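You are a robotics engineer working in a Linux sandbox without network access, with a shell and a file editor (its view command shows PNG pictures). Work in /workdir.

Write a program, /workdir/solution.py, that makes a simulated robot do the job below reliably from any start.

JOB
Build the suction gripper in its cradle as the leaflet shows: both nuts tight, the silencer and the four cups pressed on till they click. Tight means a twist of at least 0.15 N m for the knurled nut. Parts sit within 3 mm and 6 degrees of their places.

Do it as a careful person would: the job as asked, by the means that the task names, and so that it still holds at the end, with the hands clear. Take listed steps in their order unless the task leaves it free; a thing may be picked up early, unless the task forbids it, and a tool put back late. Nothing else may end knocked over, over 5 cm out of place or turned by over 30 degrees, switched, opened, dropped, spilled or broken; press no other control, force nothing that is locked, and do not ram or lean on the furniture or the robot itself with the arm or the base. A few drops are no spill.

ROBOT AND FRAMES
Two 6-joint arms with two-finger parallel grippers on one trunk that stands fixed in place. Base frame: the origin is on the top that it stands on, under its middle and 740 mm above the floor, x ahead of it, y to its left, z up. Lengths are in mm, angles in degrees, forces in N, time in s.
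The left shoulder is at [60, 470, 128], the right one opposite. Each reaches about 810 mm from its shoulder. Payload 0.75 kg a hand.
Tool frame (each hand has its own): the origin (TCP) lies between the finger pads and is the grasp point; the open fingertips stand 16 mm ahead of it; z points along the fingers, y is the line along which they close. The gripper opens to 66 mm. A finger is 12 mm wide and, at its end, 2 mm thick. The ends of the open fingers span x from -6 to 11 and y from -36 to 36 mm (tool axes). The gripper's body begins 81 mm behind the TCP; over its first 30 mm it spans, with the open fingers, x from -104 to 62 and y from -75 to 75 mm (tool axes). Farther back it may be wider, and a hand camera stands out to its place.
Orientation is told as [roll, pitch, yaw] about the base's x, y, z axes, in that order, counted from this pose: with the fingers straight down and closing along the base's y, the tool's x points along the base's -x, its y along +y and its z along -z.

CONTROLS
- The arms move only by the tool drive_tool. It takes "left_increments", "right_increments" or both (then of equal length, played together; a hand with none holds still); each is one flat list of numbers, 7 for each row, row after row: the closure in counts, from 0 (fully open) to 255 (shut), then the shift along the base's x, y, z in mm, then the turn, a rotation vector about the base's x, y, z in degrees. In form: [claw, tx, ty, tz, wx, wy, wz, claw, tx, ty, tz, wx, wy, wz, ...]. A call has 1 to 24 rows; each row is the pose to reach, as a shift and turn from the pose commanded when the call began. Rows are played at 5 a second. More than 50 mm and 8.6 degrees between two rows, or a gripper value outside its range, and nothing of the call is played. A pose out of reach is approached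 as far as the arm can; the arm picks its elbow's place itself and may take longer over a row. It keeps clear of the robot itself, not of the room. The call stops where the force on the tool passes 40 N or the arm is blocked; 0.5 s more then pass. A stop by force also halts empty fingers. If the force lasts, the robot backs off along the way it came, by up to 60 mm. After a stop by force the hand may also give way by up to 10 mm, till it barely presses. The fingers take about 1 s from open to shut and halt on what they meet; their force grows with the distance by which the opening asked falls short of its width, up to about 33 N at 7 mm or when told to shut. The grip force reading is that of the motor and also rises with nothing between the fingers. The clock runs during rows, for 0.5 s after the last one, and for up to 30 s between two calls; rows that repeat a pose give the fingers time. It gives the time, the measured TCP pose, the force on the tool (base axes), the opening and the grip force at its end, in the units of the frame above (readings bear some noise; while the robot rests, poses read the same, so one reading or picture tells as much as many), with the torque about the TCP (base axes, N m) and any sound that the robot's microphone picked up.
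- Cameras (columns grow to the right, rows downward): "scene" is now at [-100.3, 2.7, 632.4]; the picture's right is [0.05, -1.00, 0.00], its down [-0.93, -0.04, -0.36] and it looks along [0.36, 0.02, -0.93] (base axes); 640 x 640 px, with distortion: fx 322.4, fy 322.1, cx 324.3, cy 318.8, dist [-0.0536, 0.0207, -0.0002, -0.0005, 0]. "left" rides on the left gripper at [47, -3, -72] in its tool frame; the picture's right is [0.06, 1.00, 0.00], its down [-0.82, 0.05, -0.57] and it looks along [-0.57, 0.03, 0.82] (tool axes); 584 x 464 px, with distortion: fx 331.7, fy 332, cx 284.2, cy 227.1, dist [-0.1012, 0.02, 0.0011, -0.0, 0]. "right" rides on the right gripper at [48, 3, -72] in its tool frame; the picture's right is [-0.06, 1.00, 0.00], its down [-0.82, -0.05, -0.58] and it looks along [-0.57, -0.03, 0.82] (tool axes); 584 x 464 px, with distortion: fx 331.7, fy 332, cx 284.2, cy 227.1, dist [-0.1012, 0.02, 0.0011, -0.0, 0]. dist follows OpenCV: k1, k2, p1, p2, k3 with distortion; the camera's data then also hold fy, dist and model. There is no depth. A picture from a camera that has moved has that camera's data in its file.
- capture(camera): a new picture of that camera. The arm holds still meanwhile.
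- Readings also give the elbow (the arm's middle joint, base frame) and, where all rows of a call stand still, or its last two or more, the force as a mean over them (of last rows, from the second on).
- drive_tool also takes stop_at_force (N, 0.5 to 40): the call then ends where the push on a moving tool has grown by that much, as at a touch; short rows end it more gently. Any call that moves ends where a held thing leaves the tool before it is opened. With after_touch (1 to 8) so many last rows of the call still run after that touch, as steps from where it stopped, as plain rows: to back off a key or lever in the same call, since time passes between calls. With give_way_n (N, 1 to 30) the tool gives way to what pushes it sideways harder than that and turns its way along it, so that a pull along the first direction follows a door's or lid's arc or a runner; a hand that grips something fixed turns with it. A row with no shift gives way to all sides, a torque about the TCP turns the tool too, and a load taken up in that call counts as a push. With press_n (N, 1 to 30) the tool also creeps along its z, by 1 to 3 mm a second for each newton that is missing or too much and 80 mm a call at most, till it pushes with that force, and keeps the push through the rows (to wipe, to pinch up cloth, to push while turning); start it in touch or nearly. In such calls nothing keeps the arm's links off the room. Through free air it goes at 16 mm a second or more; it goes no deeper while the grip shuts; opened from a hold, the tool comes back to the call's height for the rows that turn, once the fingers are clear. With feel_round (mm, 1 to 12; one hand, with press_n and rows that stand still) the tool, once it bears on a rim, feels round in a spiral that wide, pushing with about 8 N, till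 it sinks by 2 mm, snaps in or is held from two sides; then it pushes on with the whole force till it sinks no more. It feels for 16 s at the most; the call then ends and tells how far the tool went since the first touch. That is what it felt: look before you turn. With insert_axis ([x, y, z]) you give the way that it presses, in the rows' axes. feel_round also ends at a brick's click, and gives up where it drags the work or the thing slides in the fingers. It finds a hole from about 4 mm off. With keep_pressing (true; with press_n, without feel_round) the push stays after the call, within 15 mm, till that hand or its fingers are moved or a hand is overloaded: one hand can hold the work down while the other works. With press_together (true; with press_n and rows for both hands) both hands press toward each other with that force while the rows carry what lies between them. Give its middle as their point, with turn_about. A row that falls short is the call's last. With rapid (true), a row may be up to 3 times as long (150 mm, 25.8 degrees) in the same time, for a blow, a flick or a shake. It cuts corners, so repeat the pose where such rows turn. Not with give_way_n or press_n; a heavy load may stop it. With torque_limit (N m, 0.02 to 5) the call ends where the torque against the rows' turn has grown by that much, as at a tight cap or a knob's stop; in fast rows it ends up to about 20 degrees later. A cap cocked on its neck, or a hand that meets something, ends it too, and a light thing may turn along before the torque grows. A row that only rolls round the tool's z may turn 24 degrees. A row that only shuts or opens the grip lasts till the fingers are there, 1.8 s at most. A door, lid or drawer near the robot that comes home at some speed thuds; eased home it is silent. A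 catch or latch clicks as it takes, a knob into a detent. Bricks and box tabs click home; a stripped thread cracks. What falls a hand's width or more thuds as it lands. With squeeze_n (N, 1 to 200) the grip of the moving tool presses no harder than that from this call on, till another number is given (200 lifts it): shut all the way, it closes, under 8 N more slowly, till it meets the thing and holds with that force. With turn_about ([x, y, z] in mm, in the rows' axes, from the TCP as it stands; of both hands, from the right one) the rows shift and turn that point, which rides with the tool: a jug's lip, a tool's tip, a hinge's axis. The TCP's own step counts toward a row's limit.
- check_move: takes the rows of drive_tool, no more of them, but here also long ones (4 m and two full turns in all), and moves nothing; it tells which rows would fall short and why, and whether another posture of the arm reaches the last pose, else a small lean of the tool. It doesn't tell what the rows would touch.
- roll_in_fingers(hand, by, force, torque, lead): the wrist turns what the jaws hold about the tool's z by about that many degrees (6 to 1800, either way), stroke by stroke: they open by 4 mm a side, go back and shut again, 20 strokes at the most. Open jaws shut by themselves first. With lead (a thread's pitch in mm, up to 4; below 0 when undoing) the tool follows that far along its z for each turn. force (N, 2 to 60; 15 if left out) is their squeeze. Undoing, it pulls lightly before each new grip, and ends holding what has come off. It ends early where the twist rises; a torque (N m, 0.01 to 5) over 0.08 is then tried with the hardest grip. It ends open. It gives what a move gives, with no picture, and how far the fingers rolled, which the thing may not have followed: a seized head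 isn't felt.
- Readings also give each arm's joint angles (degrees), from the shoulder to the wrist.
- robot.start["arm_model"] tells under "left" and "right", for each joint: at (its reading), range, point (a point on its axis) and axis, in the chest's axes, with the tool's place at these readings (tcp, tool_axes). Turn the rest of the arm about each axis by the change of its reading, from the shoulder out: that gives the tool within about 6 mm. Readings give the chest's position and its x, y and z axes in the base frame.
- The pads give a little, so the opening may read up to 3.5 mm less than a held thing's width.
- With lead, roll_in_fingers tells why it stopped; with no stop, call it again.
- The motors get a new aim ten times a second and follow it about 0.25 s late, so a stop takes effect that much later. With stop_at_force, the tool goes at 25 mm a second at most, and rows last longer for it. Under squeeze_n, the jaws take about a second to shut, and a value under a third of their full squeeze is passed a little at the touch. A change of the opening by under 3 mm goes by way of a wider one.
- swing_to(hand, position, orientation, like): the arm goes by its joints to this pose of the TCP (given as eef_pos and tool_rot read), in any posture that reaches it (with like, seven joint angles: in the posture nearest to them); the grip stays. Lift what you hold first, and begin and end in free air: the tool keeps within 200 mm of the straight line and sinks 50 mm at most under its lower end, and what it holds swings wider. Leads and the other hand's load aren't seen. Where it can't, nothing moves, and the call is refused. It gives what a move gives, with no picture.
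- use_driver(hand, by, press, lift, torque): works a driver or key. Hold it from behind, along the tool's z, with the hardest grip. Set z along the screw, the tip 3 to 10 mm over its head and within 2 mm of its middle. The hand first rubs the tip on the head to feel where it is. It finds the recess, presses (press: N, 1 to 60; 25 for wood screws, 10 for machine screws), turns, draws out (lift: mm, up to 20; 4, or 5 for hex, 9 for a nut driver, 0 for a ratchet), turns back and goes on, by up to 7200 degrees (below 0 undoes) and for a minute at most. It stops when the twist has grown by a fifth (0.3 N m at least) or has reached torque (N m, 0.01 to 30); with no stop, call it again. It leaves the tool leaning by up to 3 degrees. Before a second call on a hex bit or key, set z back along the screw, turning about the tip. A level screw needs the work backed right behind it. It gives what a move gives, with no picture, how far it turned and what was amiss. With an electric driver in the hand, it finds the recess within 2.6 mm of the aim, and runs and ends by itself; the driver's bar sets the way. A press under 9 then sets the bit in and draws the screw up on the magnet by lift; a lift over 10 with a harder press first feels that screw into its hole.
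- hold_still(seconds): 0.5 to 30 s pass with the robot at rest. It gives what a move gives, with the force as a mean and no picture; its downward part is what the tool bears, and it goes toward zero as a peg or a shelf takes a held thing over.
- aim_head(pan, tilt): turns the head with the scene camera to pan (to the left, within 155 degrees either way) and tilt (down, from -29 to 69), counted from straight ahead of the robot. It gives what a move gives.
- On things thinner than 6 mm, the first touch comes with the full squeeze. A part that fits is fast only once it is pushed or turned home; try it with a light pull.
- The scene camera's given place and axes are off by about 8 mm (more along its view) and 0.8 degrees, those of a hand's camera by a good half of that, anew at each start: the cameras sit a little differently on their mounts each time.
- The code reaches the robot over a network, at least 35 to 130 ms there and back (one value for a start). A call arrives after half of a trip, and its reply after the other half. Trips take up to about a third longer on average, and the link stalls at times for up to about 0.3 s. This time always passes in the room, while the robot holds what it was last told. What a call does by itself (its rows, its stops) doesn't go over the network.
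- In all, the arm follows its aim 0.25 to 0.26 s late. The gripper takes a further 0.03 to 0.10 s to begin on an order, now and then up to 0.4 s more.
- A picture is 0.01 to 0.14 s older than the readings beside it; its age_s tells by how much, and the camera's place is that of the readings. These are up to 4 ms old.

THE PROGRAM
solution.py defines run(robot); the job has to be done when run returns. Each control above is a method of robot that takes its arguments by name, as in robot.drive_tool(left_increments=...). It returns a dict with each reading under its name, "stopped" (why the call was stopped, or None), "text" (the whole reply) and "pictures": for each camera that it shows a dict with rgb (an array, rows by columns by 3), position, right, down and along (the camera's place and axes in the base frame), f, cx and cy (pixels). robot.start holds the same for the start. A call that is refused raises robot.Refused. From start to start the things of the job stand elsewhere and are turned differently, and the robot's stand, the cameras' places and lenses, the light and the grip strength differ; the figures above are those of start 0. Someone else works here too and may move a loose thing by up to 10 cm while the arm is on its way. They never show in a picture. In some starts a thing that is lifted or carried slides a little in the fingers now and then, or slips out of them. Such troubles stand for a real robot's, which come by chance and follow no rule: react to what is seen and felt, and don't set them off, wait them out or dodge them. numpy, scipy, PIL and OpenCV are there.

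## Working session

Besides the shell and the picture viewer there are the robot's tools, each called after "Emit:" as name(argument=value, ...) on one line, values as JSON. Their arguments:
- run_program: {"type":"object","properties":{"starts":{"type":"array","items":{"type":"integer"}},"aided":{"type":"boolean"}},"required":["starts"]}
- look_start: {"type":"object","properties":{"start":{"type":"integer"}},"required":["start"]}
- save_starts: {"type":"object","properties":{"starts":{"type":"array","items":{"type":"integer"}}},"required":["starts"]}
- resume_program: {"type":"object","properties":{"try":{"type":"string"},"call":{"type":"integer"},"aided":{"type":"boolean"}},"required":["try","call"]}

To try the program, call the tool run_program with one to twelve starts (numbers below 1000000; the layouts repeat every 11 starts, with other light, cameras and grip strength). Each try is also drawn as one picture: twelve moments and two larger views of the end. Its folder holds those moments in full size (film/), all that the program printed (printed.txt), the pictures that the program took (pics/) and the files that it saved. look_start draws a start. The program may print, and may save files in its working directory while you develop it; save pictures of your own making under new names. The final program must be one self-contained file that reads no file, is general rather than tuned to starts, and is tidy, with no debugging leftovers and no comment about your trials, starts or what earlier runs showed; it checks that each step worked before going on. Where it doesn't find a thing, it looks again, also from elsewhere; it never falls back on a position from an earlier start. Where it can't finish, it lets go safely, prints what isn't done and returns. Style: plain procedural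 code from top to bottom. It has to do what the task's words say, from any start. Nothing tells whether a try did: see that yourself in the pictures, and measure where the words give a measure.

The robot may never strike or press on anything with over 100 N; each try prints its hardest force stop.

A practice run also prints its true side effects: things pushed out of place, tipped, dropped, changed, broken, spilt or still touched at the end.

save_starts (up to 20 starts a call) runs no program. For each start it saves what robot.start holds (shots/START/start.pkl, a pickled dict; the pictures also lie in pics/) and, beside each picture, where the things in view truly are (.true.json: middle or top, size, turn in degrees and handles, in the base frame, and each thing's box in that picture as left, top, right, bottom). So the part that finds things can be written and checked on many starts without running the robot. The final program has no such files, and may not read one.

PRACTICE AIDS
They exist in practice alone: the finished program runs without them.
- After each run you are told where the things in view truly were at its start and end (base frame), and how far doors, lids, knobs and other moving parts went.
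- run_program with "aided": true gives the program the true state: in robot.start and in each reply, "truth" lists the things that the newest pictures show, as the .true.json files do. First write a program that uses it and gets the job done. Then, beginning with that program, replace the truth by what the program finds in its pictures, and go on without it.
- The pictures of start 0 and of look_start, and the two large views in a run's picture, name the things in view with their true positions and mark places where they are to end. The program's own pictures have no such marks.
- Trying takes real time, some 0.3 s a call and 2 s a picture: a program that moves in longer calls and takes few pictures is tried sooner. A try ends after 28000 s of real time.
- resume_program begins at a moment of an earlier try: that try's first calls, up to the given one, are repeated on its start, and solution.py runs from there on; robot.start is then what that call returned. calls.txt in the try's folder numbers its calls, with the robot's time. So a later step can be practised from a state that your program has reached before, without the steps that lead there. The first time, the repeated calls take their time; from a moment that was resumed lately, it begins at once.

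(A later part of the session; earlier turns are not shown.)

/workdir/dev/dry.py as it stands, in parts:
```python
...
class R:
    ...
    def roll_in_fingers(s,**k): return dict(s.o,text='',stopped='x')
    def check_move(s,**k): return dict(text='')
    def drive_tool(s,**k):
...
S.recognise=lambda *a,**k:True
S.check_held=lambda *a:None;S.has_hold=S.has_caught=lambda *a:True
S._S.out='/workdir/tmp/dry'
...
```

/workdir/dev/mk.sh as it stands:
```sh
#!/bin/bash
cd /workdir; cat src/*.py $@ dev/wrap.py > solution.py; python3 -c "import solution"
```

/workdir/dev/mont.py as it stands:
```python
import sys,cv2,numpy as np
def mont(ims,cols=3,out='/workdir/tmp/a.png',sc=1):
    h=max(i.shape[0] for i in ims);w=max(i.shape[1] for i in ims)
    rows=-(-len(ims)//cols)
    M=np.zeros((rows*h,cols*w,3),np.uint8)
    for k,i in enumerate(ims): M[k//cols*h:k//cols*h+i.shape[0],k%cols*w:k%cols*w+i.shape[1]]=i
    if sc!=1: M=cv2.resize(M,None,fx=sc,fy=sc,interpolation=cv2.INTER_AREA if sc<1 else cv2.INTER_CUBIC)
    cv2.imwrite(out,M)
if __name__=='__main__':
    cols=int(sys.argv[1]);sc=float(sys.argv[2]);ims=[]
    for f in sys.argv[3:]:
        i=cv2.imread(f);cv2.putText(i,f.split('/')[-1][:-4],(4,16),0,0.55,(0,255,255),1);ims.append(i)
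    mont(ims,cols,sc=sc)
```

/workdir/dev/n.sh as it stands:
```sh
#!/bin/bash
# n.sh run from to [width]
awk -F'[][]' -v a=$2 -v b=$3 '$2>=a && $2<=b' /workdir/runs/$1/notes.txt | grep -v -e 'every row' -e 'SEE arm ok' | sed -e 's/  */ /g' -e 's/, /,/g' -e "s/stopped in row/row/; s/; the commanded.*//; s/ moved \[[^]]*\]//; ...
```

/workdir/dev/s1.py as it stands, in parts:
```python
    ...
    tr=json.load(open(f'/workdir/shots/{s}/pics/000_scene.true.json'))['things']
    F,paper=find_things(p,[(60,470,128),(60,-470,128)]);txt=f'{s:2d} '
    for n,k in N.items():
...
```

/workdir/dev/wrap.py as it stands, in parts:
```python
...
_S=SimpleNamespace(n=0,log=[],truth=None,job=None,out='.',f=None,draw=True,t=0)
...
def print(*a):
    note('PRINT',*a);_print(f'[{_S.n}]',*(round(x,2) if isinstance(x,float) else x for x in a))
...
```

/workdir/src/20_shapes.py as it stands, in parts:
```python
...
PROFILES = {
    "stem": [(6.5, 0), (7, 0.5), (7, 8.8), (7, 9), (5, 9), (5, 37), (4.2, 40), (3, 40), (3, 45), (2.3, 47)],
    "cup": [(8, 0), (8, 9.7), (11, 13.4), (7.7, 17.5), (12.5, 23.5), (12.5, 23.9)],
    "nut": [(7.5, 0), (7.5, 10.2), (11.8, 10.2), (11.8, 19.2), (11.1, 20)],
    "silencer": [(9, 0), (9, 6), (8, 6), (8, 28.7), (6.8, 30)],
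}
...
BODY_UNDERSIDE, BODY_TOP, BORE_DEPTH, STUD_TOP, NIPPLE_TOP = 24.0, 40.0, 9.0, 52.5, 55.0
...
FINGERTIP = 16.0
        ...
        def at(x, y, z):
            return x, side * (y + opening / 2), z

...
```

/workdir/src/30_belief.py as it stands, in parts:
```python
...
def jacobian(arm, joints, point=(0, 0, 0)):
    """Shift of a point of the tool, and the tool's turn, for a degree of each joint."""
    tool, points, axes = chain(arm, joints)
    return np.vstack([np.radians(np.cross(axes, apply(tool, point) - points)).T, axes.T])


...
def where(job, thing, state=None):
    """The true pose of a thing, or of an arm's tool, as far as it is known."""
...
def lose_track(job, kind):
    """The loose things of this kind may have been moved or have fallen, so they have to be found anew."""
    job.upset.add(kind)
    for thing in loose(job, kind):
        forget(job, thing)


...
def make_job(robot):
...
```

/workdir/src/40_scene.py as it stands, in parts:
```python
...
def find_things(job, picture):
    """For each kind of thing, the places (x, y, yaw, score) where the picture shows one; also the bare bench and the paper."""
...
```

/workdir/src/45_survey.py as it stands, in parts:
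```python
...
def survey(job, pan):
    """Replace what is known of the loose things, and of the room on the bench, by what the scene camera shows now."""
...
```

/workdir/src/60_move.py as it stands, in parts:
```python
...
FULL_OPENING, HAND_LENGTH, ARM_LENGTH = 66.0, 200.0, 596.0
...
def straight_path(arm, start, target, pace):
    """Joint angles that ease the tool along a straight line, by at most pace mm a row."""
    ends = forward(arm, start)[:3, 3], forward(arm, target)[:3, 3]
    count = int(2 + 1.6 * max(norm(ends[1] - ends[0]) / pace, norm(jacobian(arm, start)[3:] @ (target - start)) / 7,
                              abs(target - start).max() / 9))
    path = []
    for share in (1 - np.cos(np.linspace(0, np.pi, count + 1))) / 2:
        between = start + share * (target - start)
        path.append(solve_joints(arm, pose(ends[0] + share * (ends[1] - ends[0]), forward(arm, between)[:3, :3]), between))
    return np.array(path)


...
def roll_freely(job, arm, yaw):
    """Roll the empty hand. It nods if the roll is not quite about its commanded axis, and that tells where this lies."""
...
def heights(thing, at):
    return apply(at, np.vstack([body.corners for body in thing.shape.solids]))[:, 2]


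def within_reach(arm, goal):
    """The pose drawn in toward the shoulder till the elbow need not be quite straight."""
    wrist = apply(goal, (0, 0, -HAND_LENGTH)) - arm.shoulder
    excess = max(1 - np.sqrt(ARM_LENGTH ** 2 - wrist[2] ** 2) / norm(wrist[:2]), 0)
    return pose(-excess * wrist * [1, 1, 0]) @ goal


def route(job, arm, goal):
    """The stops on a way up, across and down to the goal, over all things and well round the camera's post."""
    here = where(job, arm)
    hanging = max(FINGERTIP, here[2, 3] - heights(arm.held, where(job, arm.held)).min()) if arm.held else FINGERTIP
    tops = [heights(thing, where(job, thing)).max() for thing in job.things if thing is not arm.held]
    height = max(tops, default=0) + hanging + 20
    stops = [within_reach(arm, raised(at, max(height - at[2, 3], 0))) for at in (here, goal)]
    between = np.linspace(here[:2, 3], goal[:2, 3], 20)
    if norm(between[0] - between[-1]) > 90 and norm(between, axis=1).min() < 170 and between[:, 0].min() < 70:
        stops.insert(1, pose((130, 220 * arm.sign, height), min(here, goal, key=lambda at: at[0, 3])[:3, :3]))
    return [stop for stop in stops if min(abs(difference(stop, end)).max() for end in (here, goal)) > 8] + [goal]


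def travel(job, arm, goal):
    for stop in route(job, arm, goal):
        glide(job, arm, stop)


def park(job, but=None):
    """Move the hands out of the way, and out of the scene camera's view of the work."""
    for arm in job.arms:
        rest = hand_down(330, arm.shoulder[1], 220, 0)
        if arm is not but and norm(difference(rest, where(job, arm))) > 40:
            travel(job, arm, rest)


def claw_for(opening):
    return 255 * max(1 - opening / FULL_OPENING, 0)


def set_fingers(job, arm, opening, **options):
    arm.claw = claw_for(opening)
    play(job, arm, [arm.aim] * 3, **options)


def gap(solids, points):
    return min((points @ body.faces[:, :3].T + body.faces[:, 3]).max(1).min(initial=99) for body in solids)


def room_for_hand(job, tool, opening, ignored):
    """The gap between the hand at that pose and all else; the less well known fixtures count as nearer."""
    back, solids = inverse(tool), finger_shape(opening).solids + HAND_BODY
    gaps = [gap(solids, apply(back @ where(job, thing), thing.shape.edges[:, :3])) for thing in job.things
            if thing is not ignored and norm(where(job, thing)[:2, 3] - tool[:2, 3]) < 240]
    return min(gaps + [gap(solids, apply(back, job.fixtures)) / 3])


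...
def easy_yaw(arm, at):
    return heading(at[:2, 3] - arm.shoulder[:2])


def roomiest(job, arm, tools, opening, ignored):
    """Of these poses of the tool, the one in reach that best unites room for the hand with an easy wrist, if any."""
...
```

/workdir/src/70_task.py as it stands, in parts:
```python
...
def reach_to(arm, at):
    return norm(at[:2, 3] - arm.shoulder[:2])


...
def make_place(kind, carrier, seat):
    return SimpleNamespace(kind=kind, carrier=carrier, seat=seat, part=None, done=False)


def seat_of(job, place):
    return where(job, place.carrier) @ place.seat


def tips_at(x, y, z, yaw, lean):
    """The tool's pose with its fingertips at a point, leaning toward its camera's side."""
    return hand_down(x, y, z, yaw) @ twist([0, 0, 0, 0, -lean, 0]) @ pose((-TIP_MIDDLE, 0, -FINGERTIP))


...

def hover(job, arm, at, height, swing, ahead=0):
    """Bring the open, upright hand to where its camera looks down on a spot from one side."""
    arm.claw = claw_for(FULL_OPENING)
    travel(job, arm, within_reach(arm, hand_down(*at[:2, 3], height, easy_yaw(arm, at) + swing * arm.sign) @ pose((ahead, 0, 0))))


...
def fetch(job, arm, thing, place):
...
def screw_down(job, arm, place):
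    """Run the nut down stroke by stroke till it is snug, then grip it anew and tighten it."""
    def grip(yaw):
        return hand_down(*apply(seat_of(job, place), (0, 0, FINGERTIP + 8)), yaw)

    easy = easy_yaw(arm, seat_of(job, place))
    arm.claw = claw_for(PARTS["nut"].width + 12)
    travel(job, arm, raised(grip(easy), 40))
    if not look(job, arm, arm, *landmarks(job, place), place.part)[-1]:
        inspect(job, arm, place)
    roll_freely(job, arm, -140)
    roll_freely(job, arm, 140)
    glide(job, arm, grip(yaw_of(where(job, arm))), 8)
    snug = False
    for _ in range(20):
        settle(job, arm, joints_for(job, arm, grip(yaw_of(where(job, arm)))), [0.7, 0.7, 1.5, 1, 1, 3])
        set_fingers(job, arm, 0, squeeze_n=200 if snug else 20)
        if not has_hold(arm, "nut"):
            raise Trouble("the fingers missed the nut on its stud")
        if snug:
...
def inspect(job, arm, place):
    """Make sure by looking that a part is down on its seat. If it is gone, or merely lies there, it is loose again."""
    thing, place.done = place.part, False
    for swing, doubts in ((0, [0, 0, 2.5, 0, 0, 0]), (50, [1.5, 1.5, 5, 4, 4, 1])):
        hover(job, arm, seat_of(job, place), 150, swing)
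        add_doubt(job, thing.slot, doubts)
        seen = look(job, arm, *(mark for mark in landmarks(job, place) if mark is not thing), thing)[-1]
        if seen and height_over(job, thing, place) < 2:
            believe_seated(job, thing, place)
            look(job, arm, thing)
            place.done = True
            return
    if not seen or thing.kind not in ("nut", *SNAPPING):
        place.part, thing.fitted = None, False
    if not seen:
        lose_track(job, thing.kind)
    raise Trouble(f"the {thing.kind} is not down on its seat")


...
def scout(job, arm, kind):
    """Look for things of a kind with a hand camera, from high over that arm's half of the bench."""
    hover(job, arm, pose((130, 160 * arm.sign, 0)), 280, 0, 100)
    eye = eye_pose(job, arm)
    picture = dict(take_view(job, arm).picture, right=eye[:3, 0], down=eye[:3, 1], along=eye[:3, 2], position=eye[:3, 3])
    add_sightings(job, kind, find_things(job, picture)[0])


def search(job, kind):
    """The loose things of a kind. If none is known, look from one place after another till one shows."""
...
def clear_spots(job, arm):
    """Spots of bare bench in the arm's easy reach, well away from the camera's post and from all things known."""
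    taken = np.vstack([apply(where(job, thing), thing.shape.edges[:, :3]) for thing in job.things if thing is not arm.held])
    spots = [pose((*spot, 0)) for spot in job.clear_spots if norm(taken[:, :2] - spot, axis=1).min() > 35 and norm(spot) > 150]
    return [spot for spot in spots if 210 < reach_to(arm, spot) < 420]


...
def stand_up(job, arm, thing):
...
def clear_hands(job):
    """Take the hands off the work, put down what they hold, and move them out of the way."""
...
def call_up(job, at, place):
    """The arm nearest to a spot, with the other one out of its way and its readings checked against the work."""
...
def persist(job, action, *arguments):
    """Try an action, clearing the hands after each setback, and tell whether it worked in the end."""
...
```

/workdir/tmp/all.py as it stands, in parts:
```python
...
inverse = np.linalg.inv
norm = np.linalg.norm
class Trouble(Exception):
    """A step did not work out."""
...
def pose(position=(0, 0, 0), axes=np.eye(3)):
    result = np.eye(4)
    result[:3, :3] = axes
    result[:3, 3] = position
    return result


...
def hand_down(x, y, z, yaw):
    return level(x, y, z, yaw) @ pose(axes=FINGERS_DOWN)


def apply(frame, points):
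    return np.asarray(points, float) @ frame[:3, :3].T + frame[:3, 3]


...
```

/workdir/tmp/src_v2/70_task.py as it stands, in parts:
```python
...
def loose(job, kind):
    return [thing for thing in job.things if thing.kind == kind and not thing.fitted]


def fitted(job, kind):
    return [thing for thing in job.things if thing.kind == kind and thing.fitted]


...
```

```bash
cd /workdir && cat > dev/sub.py <<'P'
def sub(f,*pairs):
    f='/workdir/'+f;s=open(f).read()
    for a,b in pairs:
        assert a in s,(f,a);s=s.replace(a,b)
    open(f,'w').write(s)
P
PYTHONPATH=dev python3 - <<'P'
from sub import sub
sub('src/60_move.py',('''def route(job, arm, goal):
    """The stops on a way up, across and down to the goal, over all things and well round the camera's post."""
    here = where(job, arm)
    hanging = max(FINGERTIP, here[2, 3] - heights(arm.held, where(job, arm.held)).min()) if arm.held else FINGERTIP
    tops = [heights(thing, where(job, thing)).max() for thing in job.things if thing is not arm.held]
    height = max(tops, default=0) + hanging + 20
''','''def clear_height(job, arm):
    """The tool's height at which the fingers, and what they hold, pass well over all things."""
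    hanging = where(job, arm)[2, 3] - heights(arm.held, where(job, arm.held)).min() if arm.held else 0
    tops = [heights(thing, where(job, thing)).max() for thing in job.things if thing is not arm.held]
    return max([NIPPLE_TOP, *tops]) + max(hanging, FINGERTIP) + 20


def route(job, arm, goal):
    """The stops on a way up, across and down to the goal, over all things and well round the camera's post."""
    here, height = where(job, arm), clear_height(job, arm)
'''))
sub('src/70_task.py',('''    arm.claw = claw_for(FULL_OPENING)
    travel(job, arm, within_reach(arm, hand_down(*at[:2, 3], height, easy_yaw(arm, at) + swing * arm.sign) @ pose((ahead, 0, 0))))''',
'''    arm.claw = claw_for(FULL_OPENING)
    tool = hand_down(*at[:2, 3], max(height, clear_height(job, arm)), easy_yaw(arm, at) + swing * arm.sign)
    travel(job, arm, within_reach(arm, tool @ pose((ahead, 0, 0))))'''),
('''        inspect(job, arm, place)
    roll_freely(job, arm, -140)''','''        inspect(job, arm, place)
        raise Trouble("the nut doesn't show well on its stud")
    roll_freely(job, arm, -140)'''),
("    thing, place.done = place.part, False\n","    thing = place.part\n"),("seat_of(job, place), 150, swing)","seat_of(job, place), 125, swing)"),
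("            place.done = True\n            return\n","            return\n    place.done = False\n"),
("    inspect(job, arm, place)\n    return arm","    inspect(job, arm, place)\n    place.done = True\n    return arm"),
("    return [spot for spot in spots if 210 < reach_to(arm, spot) < 420]","    return sorted(spots, key=lambda spot: abs(reach_to(arm, spot) - 380))[:30]"),
("in the arm's easy reach, well","where the hand can lean both ways, well"))
sub('dev/dry.py',("    def check_move","    def aim_head(s,**k): return dict(s.o,text='')\n    def check_move"),("S.check_held=lambda *a:None","S.check_held=lambda *a:True"))
sub('dev/s1.py',("F,paper=find_things(p,[(60,470,128),(60,-470,128)])","F,_,paper=find_things(SimpleNamespace(arms=[SimpleNamespace(shoulder=(60,y,128)) for y in(470,-470)]),p)"))
P
cat > dev/x_drop.py <<'P'
def drop(job,kind,lean=35,z=75):
    thing=search(job,kind)[0];cr=fitted(job,'cradle')[0];place=make_place(kind,cr,pose((0,0,50)))
    arm=call_up(job,where(job,thing),place);fetch(job,arm,thing,place)
    spot=min(clear_spots(job,arm),key=lambda s:abs(s[0,3]-130))
    travel(job,arm,tips_at(*spot[:2,3],z,easy_yaw(arm,spot)+np.random.uniform(-60,60),lean))
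    arm.held=None;set_fingers(job,arm,66);lose_track(job,kind);return arm
def run(robot):
    job=make_job(robot);persist(job,find_cradle);np.random.seed(int(robot.start['pictures']['scene']['f']*10))
    for kind in ('stem','cup','nut','silencer'): arm=drop(job,kind)
    park(job)
    for pan in (40,-40): survey(job,pan);print(pan,[t.kind[:2] for t in job.things])
    for a in job.arms: scout(job,a,'nut');park(job)
    survey(job,0)
    def fix(job,thing):
        r=job.robot;job.robot=None;_pk.dump(job,open(f'{_S.out}/ck_{_S.n:04d}_{thing.kind}.pkl','wb'));job.robot=r
        try: stand_up(job,call_up(job,where(job,thing),None),thing);print('stands',thing.kind)
        except Trouble as t: print('TROUBLE',t);clear_hands(job)
    H=loose(job,'holder')
    for thing in list(job.things):
        if thing.kind in PROFILES and all(gap(h.shape.solids,apply(inverse(where(job,h)),[[*where(job,thing)[:2,3],5]]))>0 for h in H) and any(t is thing for t in job.things): fix(job,thing)
P
dev/mk.sh && time python3 dev/dry.py "[0,2]" && dev/mk.sh dev/x_drop.py && time python3 dev/dry.py "[1]"; tail -5 tmp/dry/notes.txt | cut -c1-200
```

```text
[320] Setback: the nut is not down on its seat
[352] Setback: the nut is not down on its seat
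[380] Setback: the nut is not down on its seat
[555] The gripper is built.
calls 560 robot s 0.0 real s 15
[253] Setback: the nut is not down on its seat
[277] Setback: the nut is not down on its seat
[313] Setback: the nut is not down on its seat
[402] Setback: the nut is not down on its seat
[430] Setback: the nut is not down on its seat
[607] The gripper is built.
calls 612 robot s 0.0 real s 15
[104] 40 ['cr', 'bo', 'pl', 'ho', 'ho', 'st', 'st', 'st', 'st', 'cu', 'cu', 'cu', 'cu', 'nu', 'nu', 'si']
[106] -40 ['cr', 'bo', 'pl', 'ho', 'ho', 'st', 'st', 'st', 'st', 'cu', 'cu', 'cu', 'cu', 'nu', 'nu', 'si']
[248] TROUBLE the nut does not stay upright
[258] TROUBLE the fingers can't get at the fallen nut
[320] stands silencer
calls 320 robot s 0.0 real s 154
[315]     fix/stand_up/examine/hover/travel/glide/drive r [  60.  -136.1   91. ] [ 0.  0. 90.] F [0.3, -0.2, -0.6] T 0.4 w 66.0 0.1  {'heard': 'snap'}
[316]     fix/stand_up/examine/hover/travel/glide/drive r [  60. -137.  100.] [  0.  -0. 125.] F [0.3, -0.2, -0.6] T 0.4 w 66.0 0.1  {'heard': 'snap'}
[318]     fix/stand_up/examine/hover/travel/glide/drive r [  60. -137.  100.] [ 0. -0. 55.] F [0.3, -0.2, -0.6] T 0.4 w 66.0 0.1  {'heard': 'snap'}
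[319] EXAMINE 0 [0.6  0.55 0.31 0.43 0.46 0.43 0.55 0.45 0.38 0.54 0.58 0.42 0.4  0.45 0.48 0.33 0.35 0.42 0.49 0.41 0.41]
[320] PRINT stands silencer
real	0m30.592s
user	0m30.767s
sys	0m0.228s

real	2m34.327s
user	4m30.804s
sys	0m2.215s
```

```bash
cd /workdir && PYTHONPATH=dev python3 - <<'P'
from sub import sub
sub('src/70_task.py',('''    arm.claw = claw_for(FULL_OPENING)
    tool = hand_down(*at[:2, 3], max(height, clear_height(job, arm)), easy_yaw(arm, at) + swing * arm.sign)
    travel(job, arm, within_reach(arm, tool @ pose((ahead, 0, 0))))''','''    arm.claw, height = claw_for(FULL_OPENING), max(height, clear_height(job, arm))
    yaws = easy_yaw(arm, at) + arm.sign * (swing + np.array([0, 25, -25, 50, -50, 75, -75]))
    tools = [within_reach(arm, hand_down(*at[:2, 3], height, yaw) @ pose((ahead, 0, 0))) for yaw in yaws]
    travel(job, arm, max(tools, key=lambda tool: min(room_for_hand(job, tool, FULL_OPENING, None), 8)))'''))
P
dev/mk.sh && python3 dev/dry.py "[0]" | tail -2; dev/mk.sh dev/x_drop.py
```

```text
[608] The gripper is built.
calls 613 robot s 0.0 real s 17
```

Emit:
run_program(starts=[1,2,3,4], aided=true)

```text
start 1: the program ran to its end; ended at 426 s after 172 calls; force stops 0; side effects: none; picture: runs/019_start1/film.png
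truly, at the start (base frame, mm): gripper body middle [56.0, 191.0, 27.0], turned -111.0 degrees; retaining plate middle [201.0, 227.0, 19.0], turned -82.0 degrees; cup stem middle [-17.0, -136.0, 30.0], turned -73.0 degrees; cup stem middle [-4.0, -179.0, 30.0], turned -73.0 degrees; cup stem middle [9.0, -222.0, 30.0], turned -73.0 degrees; cup stem middle [23.0, -265.0, 30.0], turned -73.0 degrees; suction cup middle [140.0, -156.0, 20.0], turned -94.0 degrees; suction cup middle [137.0, -204.0, 20.0], turned -94.0 degrees; suction cup middle [134.0, -252.0, 20.0], turned -94.0 degrees; suction cup middle [131.0, -300.0, 20.0], turned -94.0 degrees; knurled nut middle [170.0, -96.0, 10.0], turned -93.0 degrees; knurled nut middle [236.0, -92.0, 10.0], turned -75.0 degrees; exhaust silencer middle [74.0, -205.0, 15.0], turned -87.0 degrees; black antistatic tote middle [500.0, 480.0, 28.0], turned -92.0 degrees; price list book middle [500.0, -370.0, 8.0], turned -96.0 degrees; cup holder middle [136.0, -228.0, 7.0], turned -94.0 degrees
truly, at the end (base frame, mm): gripper body middle [56.0, 191.0, 27.0], turned -111.0 degrees; retaining plate middle [201.0, 227.0, 19.0], turned -82.0 degrees; cup stem middle [240.0, -130.0, 6.0], turned 105.0 degrees; cup stem middle [-4.0, -179.0, 30.0], turned -73.0 degrees; cup stem middle [9.0, -222.0, 30.0], turned -73.0 degrees; cup stem middle [23.0, -265.0, 30.0], turned -73.0 degrees; suction cup middle [140.0, -157.0, 20.0], turned -94.0 degrees; suction cup middle [137.0, -205.0, 20.0], turned -94.0 degrees; suction cup middle [134.0, -253.0, 20.0], turned -94.0 degrees; suction cup middle [269.0, -133.0, 15.0], turned -90.0 degrees; knurled nut middle [248.0, -169.0, 10.0], turned 24.0 degrees; knurled nut middle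 [237.0, -89.0, 10.0], turned -74.0 degrees; exhaust silencer middle [203.0, -134.0, 8.0], turned 66.0 degrees; black antistatic tote middle [500.0, 480.0, 28.0], turned -92.0 degrees; price list book middle [500.0, -370.0, 8.0], turned -96.0 degrees; plate rest middle [201.0, 227.0, 8.0], turned 8.0 degrees
[116] 40 ['cr', 'bo', 'pl', 'ho', 'ho', 'st', 'st', 'st', 'st', 'cu', 'cu', 'cu', 'nu', 'nu', 'si']
[118] -40 ['cr', 'bo', 'pl', 'ho', 'ho', 'st', 'st', 'st', 'st', 'cu', 'cu', 'cu', 'nu', 'nu', 'si']
[133] TROUBLE the fingers can't get at the fallen stem
[144] stands nut
[152] TROUBLE the fingers can't get at the fallen nut
[167] TROUBLE the silencer is not where it was seen
calls 172 robot s 426.1 real s 437

start 2: the program ran to its end; ended at 195 s after 111 calls; force stops 0; side effects: none; picture: runs/019_start2/film.png
truly, at the start (base frame, mm): gripper body middle [235.0, -185.0, 27.0], turned 74.0 degrees; retaining plate middle [-1.0, -172.0, 19.0], turned 73.0 degrees; cup stem middle [207.0, 196.0, 30.0], turned 82.0 degrees; cup stem middle [214.0, 241.0, 30.0], turned 82.0 degrees; cup stem middle [220.0, 285.0, 30.0], turned 82.0 degrees; cup stem middle [226.0, 330.0, 30.0], turned 82.0 degrees; suction cup middle [110.0, 205.0, 20.0], turned 85.0 degrees; suction cup middle [114.0, 252.0, 20.0], turned 85.0 degrees; suction cup middle [118.0, 300.0, 20.0], turned 85.0 degrees; suction cup middle [123.0, 348.0, 20.0], turned 85.0 degrees; knurled nut middle [28.0, 131.0, 10.0], turned 102.0 degrees; knurled nut middle [-67.0, 175.0, 10.0], turned 52.0 degrees; exhaust silencer middle [8.0, 240.0, 15.0], turned 77.0 degrees; stem holder middle [217.0, 263.0, 8.0], turned 82.0 degrees; cup holder middle [116.0, 276.0, 7.0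], turned 85.0 degrees
truly, at the end (base frame, mm): gripper body middle [235.0, -185.0, 27.0], turned 74.0 degrees; retaining plate middle [-1.0, -172.0, 19.0], turned 73.0 degrees; cup stem middle [190.0, 156.0, 6.0], turned -10.0 degrees; cup stem middle [213.0, 242.0, 30.0], turned 81.0 degrees; cup stem middle [226.0, 331.0, 30.0], turned 81.0 degrees; suction cup middle [229.0, 76.0, 12.0], turned -71.0 degrees; suction cup middle [114.0, 253.0, 20.0], turned 85.0 degrees; suction cup middle [118.0, 301.0, 20.0], turned 85.0 degrees; suction cup middle [123.0, 349.0, 20.0], turned 85.0 degrees; knurled nut middle [28.0, 131.0, 10.0], turned 102.0 degrees; knurled nut middle [252.0, 33.0, 11.0], turned -9.0 degrees; exhaust silencer middle [143.0, 178.0, 8.0], turned 133.0 degrees; cup holder middle [116.0, 277.0, 7.0], turned 85.0 degrees; stem holder middle [216.0, 264.0, 8.0], turned 81.0 degrees; leaflet middle [-231.0, 31.0, 133.0], turned 81.0 degrees; plate rest middle [-1.0, -172.0, 8.0], turned 163.0 degrees
CRASH 
Refused: row 14 steps farther than a row can; nothing moved

calls 111 robot s 194.9 real s 197

start 3: the program ran to its end; ended at 328 s after 148 calls; force stops 0; side effects: sg cup0 is still touched; picture: runs/019_start3/film.png
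truly, at the start (base frame, mm): gripper body middle [71.0, 280.0, 27.0], turned -85.0 degrees; retaining plate middle [152.0, 256.0, 19.0], turned -96.0 degrees; cup stem middle [41.0, -160.0, 30.0], turned -117.0 degrees; cup stem middle [20.0, -200.0, 30.0], turned -117.0 degrees; cup stem middle [0.0, -240.0, 30.0], turned -117.0 degrees; cup stem middle [-21.0, -280.0, 30.0], turned -117.0 degrees; suction cup middle [119.0, -150.0, 20.0], turned -90.0 degrees; suction cup middle [119.0, -198.0, 20.0], turned -90.0 degrees; suction cup middle [120.0, -246.0, 20.0], turned -90.0 degrees; suction cup middle [120.0, -294.0, 20.0], turned -90.0 degrees; knurled nut middle [184.0, -126.0, 10.0], turned -94.0 degrees; knurled nut middle [101.0, -98.0, 10.0], turned -82.0 degrees; exhaust silencer middle [231.0, -284.0, 15.0], turned -113.0 degrees; black antistatic tote middle [500.0, 480.0, 28.0], turned -92.0 degrees; price list book middle [500.0, -370.0, 8.0], turned -96.0 degrees; black antistatic tote middle [500.0, -740.0, 28.0], turned -86.0 degrees
truly, at the end (base frame, mm): gripper body middle [71.0, 280.0, 27.0], turned -85.0 degrees; retaining plate middle [152.0, 256.0, 19.0], turned -96.0 degrees; cup stem middle [41.0, -160.0, 30.0], turned -117.0 degrees; cup stem middle [20.0, -200.0, 30.0], turned -117.0 degrees; cup stem middle [0.0, -240.0, 30.0], turned -117.0 degrees; cup stem middle [210.0, -160.0, 24.0], turned -64.0 degrees; suction cup middle [246.0, -192.0, 86.0], turned 144.0 degrees; suction cup middle [119.0, -198.0, 20.0], turned -90.0 degrees; suction cup middle [120.0, -246.0, 20.0], turned -90.0 degrees; suction cup middle [120.0, -294.0, 20.0], turned -90.0 degrees; knurled nut middle [184.0, -126.0, 10.0], turned -94.0 degrees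; knurled nut middle [223.0, -131.0, 12.0], turned 167.0 degrees; exhaust silencer middle [151.0, -181.0, 12.0], turned 95.0 degrees; cup holder middle [119.0, -222.0, 7.0], turned -90.0 degrees; leaflet middle [383.0, -5.0, 133.0], turned -70.0 degrees; stem holder middle [10.0, -220.0, 8.0], turned -117.0 degrees
[110] 40 ['cr', 'bo', 'pl', 'ho', 'ho', 'st', 'st', 'st', 'st', 'cu', 'cu', 'cu', 'cu', 'nu', 'nu', 'si']
[112] -40 ['cr', 'bo', 'pl', 'ho', 'ho', 'st', 'st', 'st', 'st', 'cu', 'cu', 'cu', 'cu', 'nu', 'nu', 'si']
[126] stands stem
CRASH 
Refused: row 10 steps farther than a row can; nothing moved

calls 148 robot s 327.6 real s 357

start 4: the program ran to its end; ended at 159 s after 95 calls; force stops 0; side effects: none; picture: runs/019_start4/film.png
truly, at the start (base frame, mm): gripper body middle [12.0, 159.0, 27.0], turned -64.0 degrees; retaining plate middle [189.0, 214.0, 19.0], turned -94.0 degrees; cup stem middle [31.0, -178.0, 30.0], turned -84.0 degrees; cup stem middle [36.0, -222.0, 30.0], turned -84.0 degrees; cup stem middle [41.0, -267.0, 30.0], turned -84.0 degrees; cup stem middle [45.0, -312.0, 30.0], turned -84.0 degrees; suction cup middle [127.0, -219.0, 20.0], turned -91.0 degrees; suction cup middle [127.0, -267.0, 20.0], turned -91.0 degrees; suction cup middle [126.0, -315.0, 20.0], turned -91.0 degrees; suction cup middle [125.0, -363.0, 20.0], turned -91.0 degrees; knurled nut middle [207.0, -212.0, 10.0], turned -88.0 degrees; knurled nut middle [310.0, -284.0, 10.0], turned -61.0 degrees; exhaust silencer middle [240.0, -340.0, 15.0], turned -63.0 degrees; price list book middle [500.0, -470.0, 8.0], turned -96.0 degrees; black antistatic tote middle [500.0, 380.0, 28.0], turned -92.0 degrees; cup holder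 middle [126.0, -291.0, 7.0], turned -91.0 degrees
truly, at the end (base frame, mm): gripper body middle [12.0, 159.0, 27.0], turned -64.0 degrees; retaining plate middle [189.0, 214.0, 19.0], turned -94.0 degrees; cup stem middle [240.0, -144.0, 6.0], turned -41.0 degrees; cup stem middle [36.0, -223.0, 30.0], turned -84.0 degrees; cup stem middle [41.0, -268.0, 30.0], turned -84.0 degrees; cup stem middle [45.0, -312.0, 30.0], turned -84.0 degrees; suction cup middle [128.0, -218.0, 20.0], turned -91.0 degrees; suction cup middle [193.0, -102.0, 10.0], turned -179.0 degrees; suction cup middle [126.0, -314.0, 20.0], turned -91.0 degrees; suction cup middle [125.0, -362.0, 20.0], turned -91.0 degrees; knurled nut middle [195.0, -168.0, 10.0], turned 140.0 degrees; knurled nut middle [310.0, -284.0, 10.0], turned -61.0 degrees; exhaust silencer middle [220.0, -397.0, 15.0], turned -51.0 degrees; cup holder middle [126.0, -290.0, 7.0], turned -91.0 degrees; stem holder middle [38.0, -245.0, 8.0], turned -84.0 degrees; black antistatic tote middle [500.0, 380.0, 28.0], turned -92.0 degrees
CRASH n.py", line 1096, in expect
    raise Trouble(f"the {thing.kind} is not where it was seen")
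<run_path>.Trouble: the silencer is not where it was seen

calls 95 robot s 158.8 real s 164
```

```bash
cd /workdir && dev/n.sh 019_start4 86 95 200 | head -20; dev/n.sh 019_start2 108 111 220 | head; grep -A14 Traceback runs/019_start[23]/notes.txt | grep ' in ' | sed 's/.*, in//' | tr '\n' ' '; grep -h EXAMINE runs/019*/notes.txt; dev/n.sh 019_start3 140 148 200; ls runs/019_start4/pics | tail -4;  ls runs/019_start1/pics | tail -20 | tr '\n' ' '
```

```text
[86] drop/travel/glide/drive r [216.3,-121.4,87.5] [-1.0,-34.5,19.1] F [1.1,-0.1,-1.6] T 0.16 w 22.8 32.8 
[87] drop/set_fingers/drive r [216.4,-121.2,87.8] [-1.1,-34.6,19.4] F [1.2,1.6,-0.8] T -0.14 w 65.7 0.0 
[90] drop/fetch/travel/glide/drive r [244.9,-336.8,128.1] [2.2,-0.4,33.7] F [3.0,2.5,-0.2] T 0.02 w 65.7 0.1 
[91] SEE silencer ok 0.85 at [ 236.57 -342.34 -0.01] yaw 0.0 tilt 0.0 slot [18.57 9.66 -0.01 0. -0.02 0. ] ERR [-3.44 -2.35 -0.01] t0 y-63 0.1s
[94] drop/fetch/glide/drive r [240.6,-338.8,57.2] [0.8,-0.3,35.5] F [5.1,2.4,-1.2] T -0.02 w 29.6 0.2 
[95] SEE silencer MISS 0.03 at [ 236.57 -342.35 -0.01] yaw 0.0 tilt 0.0 slot [18.57 9.65 -0.01 0. -0.02 0. ] ERR [16.56 54.65 -0.01] t0 y-51 0.1s
[95] Traceback (most recent call last):
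[108] drop/travel/glide/drive l [75.8,146.1,103.2] [-4.2,-37.3,-127.4] F [0.7,-2.2,-0.9] T 0.04 w 14.5 27.9 
[109] drop/travel/glide/drive l [77.0,146.7,95.1] [-3.7,-37.0,-127.7] F [0.4,-1.5,-0.8] T 0.15 w 14.5 28.1 
[110] drop/set_fingers/drive l [77.2,146.7,95.3] [-3.7,-37.1,-127.6] F [2.1,-4.1,0.5] T -0.1 w 65.8 0.1 
[111] REFUSED drive_tool row 14 steps farther than a row can; nothing moved
[111] Traceback (most recent call last):
 run  run  park  travel  glide  run  run runs/019_start3/notes.txt-    if thing.kind in PROFILES and all(gap(h.shape.solids,apply(inverse(where(job,h)),[[*where(job,thing)[:2,3],5]]))>0 for h in H) and any(t is thing for t in job.things): fix(job,thing)  fix  stand_up  turn_over [132] EXAMINE 5 [0.68 0.64 0.52 0.38 1.28 1.3  1.14 0.28 0.27 0.56 0.41 0.27 0.32 0.56 0.59 0.36 0.24 0.22 0.28 0.19 0.2 ]
[143] EXAMINE 0 [1.68 1.63 1.43 0.74 0.74 0.62 0.61 0.56 0.58 0.57 0.69 0.69 0.71 0.69 0.65 0.59 0.52 0.49 0.55 0.66 0.65]
[151] EXAMINE 2 [1.45 1.4  1.63 0.73 0.65 0.66 0.56 0.5  0.69 0.63 0.73 0.74 0.69 0.65 0.6  0.49 0.6  0.59 0.58 0.65 0.69]
[161] EXAMINE 20 [0.5  0.45 0.46 0.85 0.4  0.36 0.48 0.41 0.37 0.51 0.79 0.77 0.47 0.39 0.28 0.37 0.31 0.36 0.41 0.98 1.08]
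[125] EXAMINE 0 [1.68 1.51 0.51 0.3  0.29 0.3  0.29 0.29 0.33 0.3  0.24 0.35 0.43 0.36 0.26 0.22 0.22 0.22 0.18 0.22 0.26]
[130] EXAMINE 2 [0.56 0.64 1.79 0.36 0.33 0.37 0.34 0.3  0.3  0.32 0.34 0.41 0.41 0.36 0.31 0.39 0.38 0.37 0.4  0.41 0.34]
[140] fix/stand_up/turn_over/grasp/settle/drive r [245.5,-193.1,19.9] [3.7,-47.9,66.4] F [-0.2,-0.9,-2.8] T -0.01 w 36.1 0.1 
[140] SETTLE 3 [ 0.24 0.23 0.45 0.52 -0.25 0.09]
[141] SEE cup ok 0.76 at [ 247.76 -188.6 23.89] yaw 0.7 tilt 179.2 slot [ 19.94 -20.45 -0.01 0.56 -0.63 0.73] ERR [ 4.9 1.52 -0.11] t180 y144 0.3s
[142] fix/stand_up/turn_over/grasp/set_fingers/drive r [247.3,-193.9,19.8] [3.8,-47.7,65.9] F [1.3,-1.9,0.0] T 0.0 w 23.4 28.1 
[143] fix/stand_up/turn_over/grasp/glide/drive r [245.5,-193.2,33.1] [4.1,-47.5,65.9] F [0.5,0.7,-2.8] T 0.01 w 23.4 28.2 
[144] fix/stand_up/turn_over/grasp/glide/drive r [246.7,-194.9,67.1] [4.2,-47.1,65.5] F [-0.2,0.1,-2.6] T 0.01 w 23.4 27.8 
[145] SEE cup ok 0.68 at [ 249.13 -190.07 73.31] yaw 70.2 tilt 176.6 slot [ 0.18 0.82 -1.27 3.42 -0.31 0. ] ERR [4.83 1.84 0.33] t176 y144 1.0s
[147] fix/stand_up/turn_over/lay_down/travel/glide/drive r [246.0,-195.1,92.3] [4.0,-46.9,65.8] F [1.4,-0.9,0.6] T 0.2 w 23.4 27.8 
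[148] REFUSED drive_tool row 10 steps farther than a row can; nothing moved
[148] Traceback (most recent call last):
112_right.json
112_right.png
116_right.json
116_right.png
171_right.json 171_right.png 175_right.json 175_right.png 176_right.json 176_right.png 180_right.json 180_right.png 185_right.json 185_right.png 186_right.json 186_right.png 194_right.json 194_right.png 196_right.json 196_right.png 197_right.json 197_right.png 203_right.json 203_right.png 
```

```bash
cd /workdir && ls runs/019_start1/pics | grep png | tail -22 | tr '\n' ' '; F=$(ls runs/019_start1/pics/*png | tail -22 | grep -A5 -m1 scene); python3 dev/mont.py 3 0.75 $F
```

```text
118_right.png 122_right.png 129_right.png 133_right.png 142_scene.png 144_scene.png 146_left.png 150_right.png 154_scene.png 158_right.png 162_right.png 163_right.png 171_right.png 175_right.png 176_right.png 180_right.png 185_right.png 186_right.png 194_right.png 196_right.png 197_right.png 203_right.png 
```

View /workdir/tmp/a.png

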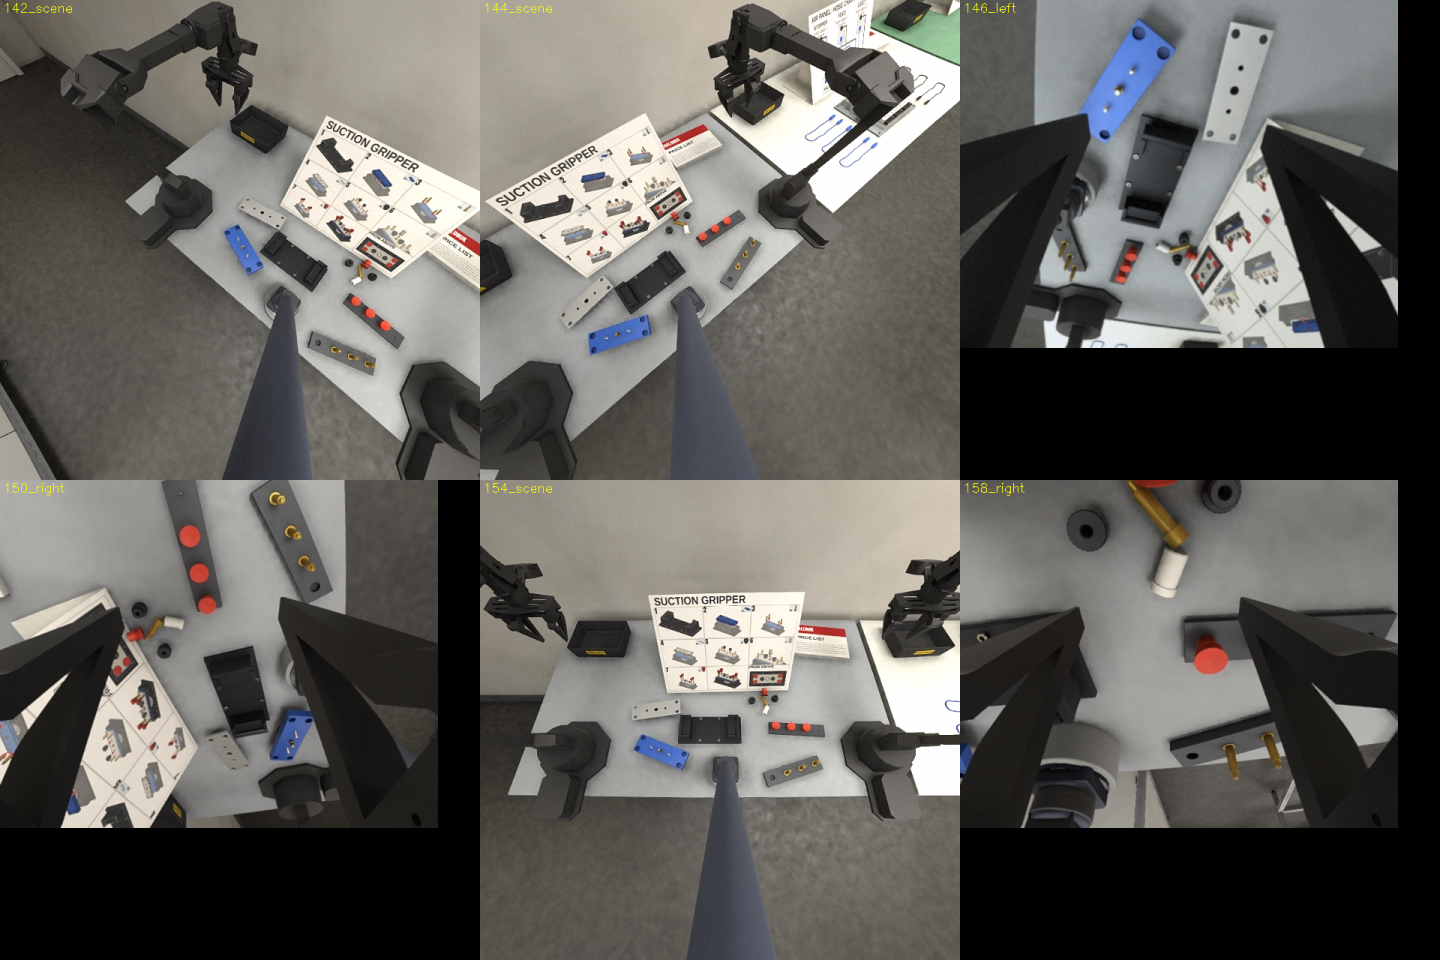

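```bash
cd /workdir && PYTHONPATH=dev python3 - <<'P'
from sub import sub
sub('src/60_move.py',('''    count = int(2 + 1.6 * max(norm(ends[1] - ends[0]) / pace, norm(jacobian(arm, start)[3:] @ (target - start)) / 7,
                              abs(target - start).max() / 9))''','''    turning = max(norm(jacobian(arm, joints)[3:] @ (target - start)) for joints in np.linspace(start, target, 5))
    count = int(2 + 1.6 * max(norm(ends[1] - ends[0]) / pace, turning / 7, abs(target - start).max() / 9))'''))
sub('src/70_task.py',("swing, ahead=0):","swing, ahead=30):"))
P
cat > dev/x_drop.py <<'P'
def drop(job,kind,lean=35,z=75):
    thing=search(job,kind)[0];cr=fitted(job,'cradle')[0];place=make_place(kind,cr,pose((0,0,50)))
    arm=call_up(job,where(job,thing),place);fetch(job,arm,thing,place)
    S=[s for s in job.clear_spots if 0<s[0]<230 and 130<s[1]*arm.sign<330] or [clear_spots(job,arm)[0][:2,3]]
    T=[tips_at(*S[np.random.randint(len(S))],z,-90*arm.sign+np.random.uniform(-100,100),lean) for _ in range(4)]
    travel(job,arm,roomiest(job,arm,T,66,thing))
    arm.held=None;set_fingers(job,arm,66);lose_track(job,kind);job.spot=where(job,arm)[:2,3]
def fix(job,kind):
    thing=min(search(job,kind),key=lambda t:norm(where(job,t)[:2,3]-job.spot)+300*any(gap(h.shape.solids,apply(inverse(where(job,h)),[[*where(job,t)[:2,3],5]]))<0 for h in loose(job,'holder')))
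    r=job.robot;job.robot=None;_pk.dump(job,open(f'{_S.out}/ck_{_S.n:04d}_{thing.kind}.pkl','wb'));job.robot=r
    try: stand_up(job,call_up(job,where(job,thing),make_place(kind,fitted(job,'cradle')[0],pose())),thing);print('stands',thing.kind)
    except Trouble as t: print('TROUBLE',t);clear_hands(job)
def run(robot):
    job=make_job(robot);persist(job,find_cradle);np.random.seed(int(robot.start['pictures']['scene']['f']*10))
    for kind in ('stem','cup','nut','silencer'):
        persist(job,drop,kind);fix(job,kind)
P
dev/mk.sh dev/x_drop.py; dev/n.sh 019_start1 161 167 200
```

```text
[161] EXAMINE 20 [0.5 0.45 0.46 0.85 0.4 0.36 0.48 0.41 0.37 0.51 0.79 0.77 0.47 0.39 0.28 0.37 0.31 0.36 0.41 0.98 1.08]
[162] SEE silencer ok 0.57 at [ 187.29 -128.36 9.24] yaw -26.0 tilt 92.5 slot [24.76 -0.93 -0.02 -0. -0.01 -5.98] ERR [-2.24 -0.93 0.58] t91 y66 0.4s
[164] fix/stand_up/turn_over/travel/glide/drive r [196.4,-128.5,93.5] [1.5,-2.7,146.4] F [-3.2,-4.9,0.9] T -0.04 w 28.1 0.1 
[165] fix/stand_up/turn_over/travel/glide/drive r [198.8,-128.6,92.8] [1.6,-2.7,152.2] F [1.1,2.9,0.3] T 0.0 w 28.1 0.1 
[166] fix/stand_up/turn_over/travel/glide/drive r [199.8,-132.0,54.5] [-0.8,-1.6,152.6] F [-0.3,0.3,1.2] T -0.02 w 28.1 0.0 
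[167] SEE silencer MISS 0.49 at [ 187.29 -128.35 9.24] yaw -26.0 tilt 92.5 slot [24.76 -0.92 -0.02 -0. -0.01 -5.98] ERR [-2.24 -0.92 0.58] t91 y66 0.2s
[167] PRINT TROUBLE the silencer is not where it was seen
```

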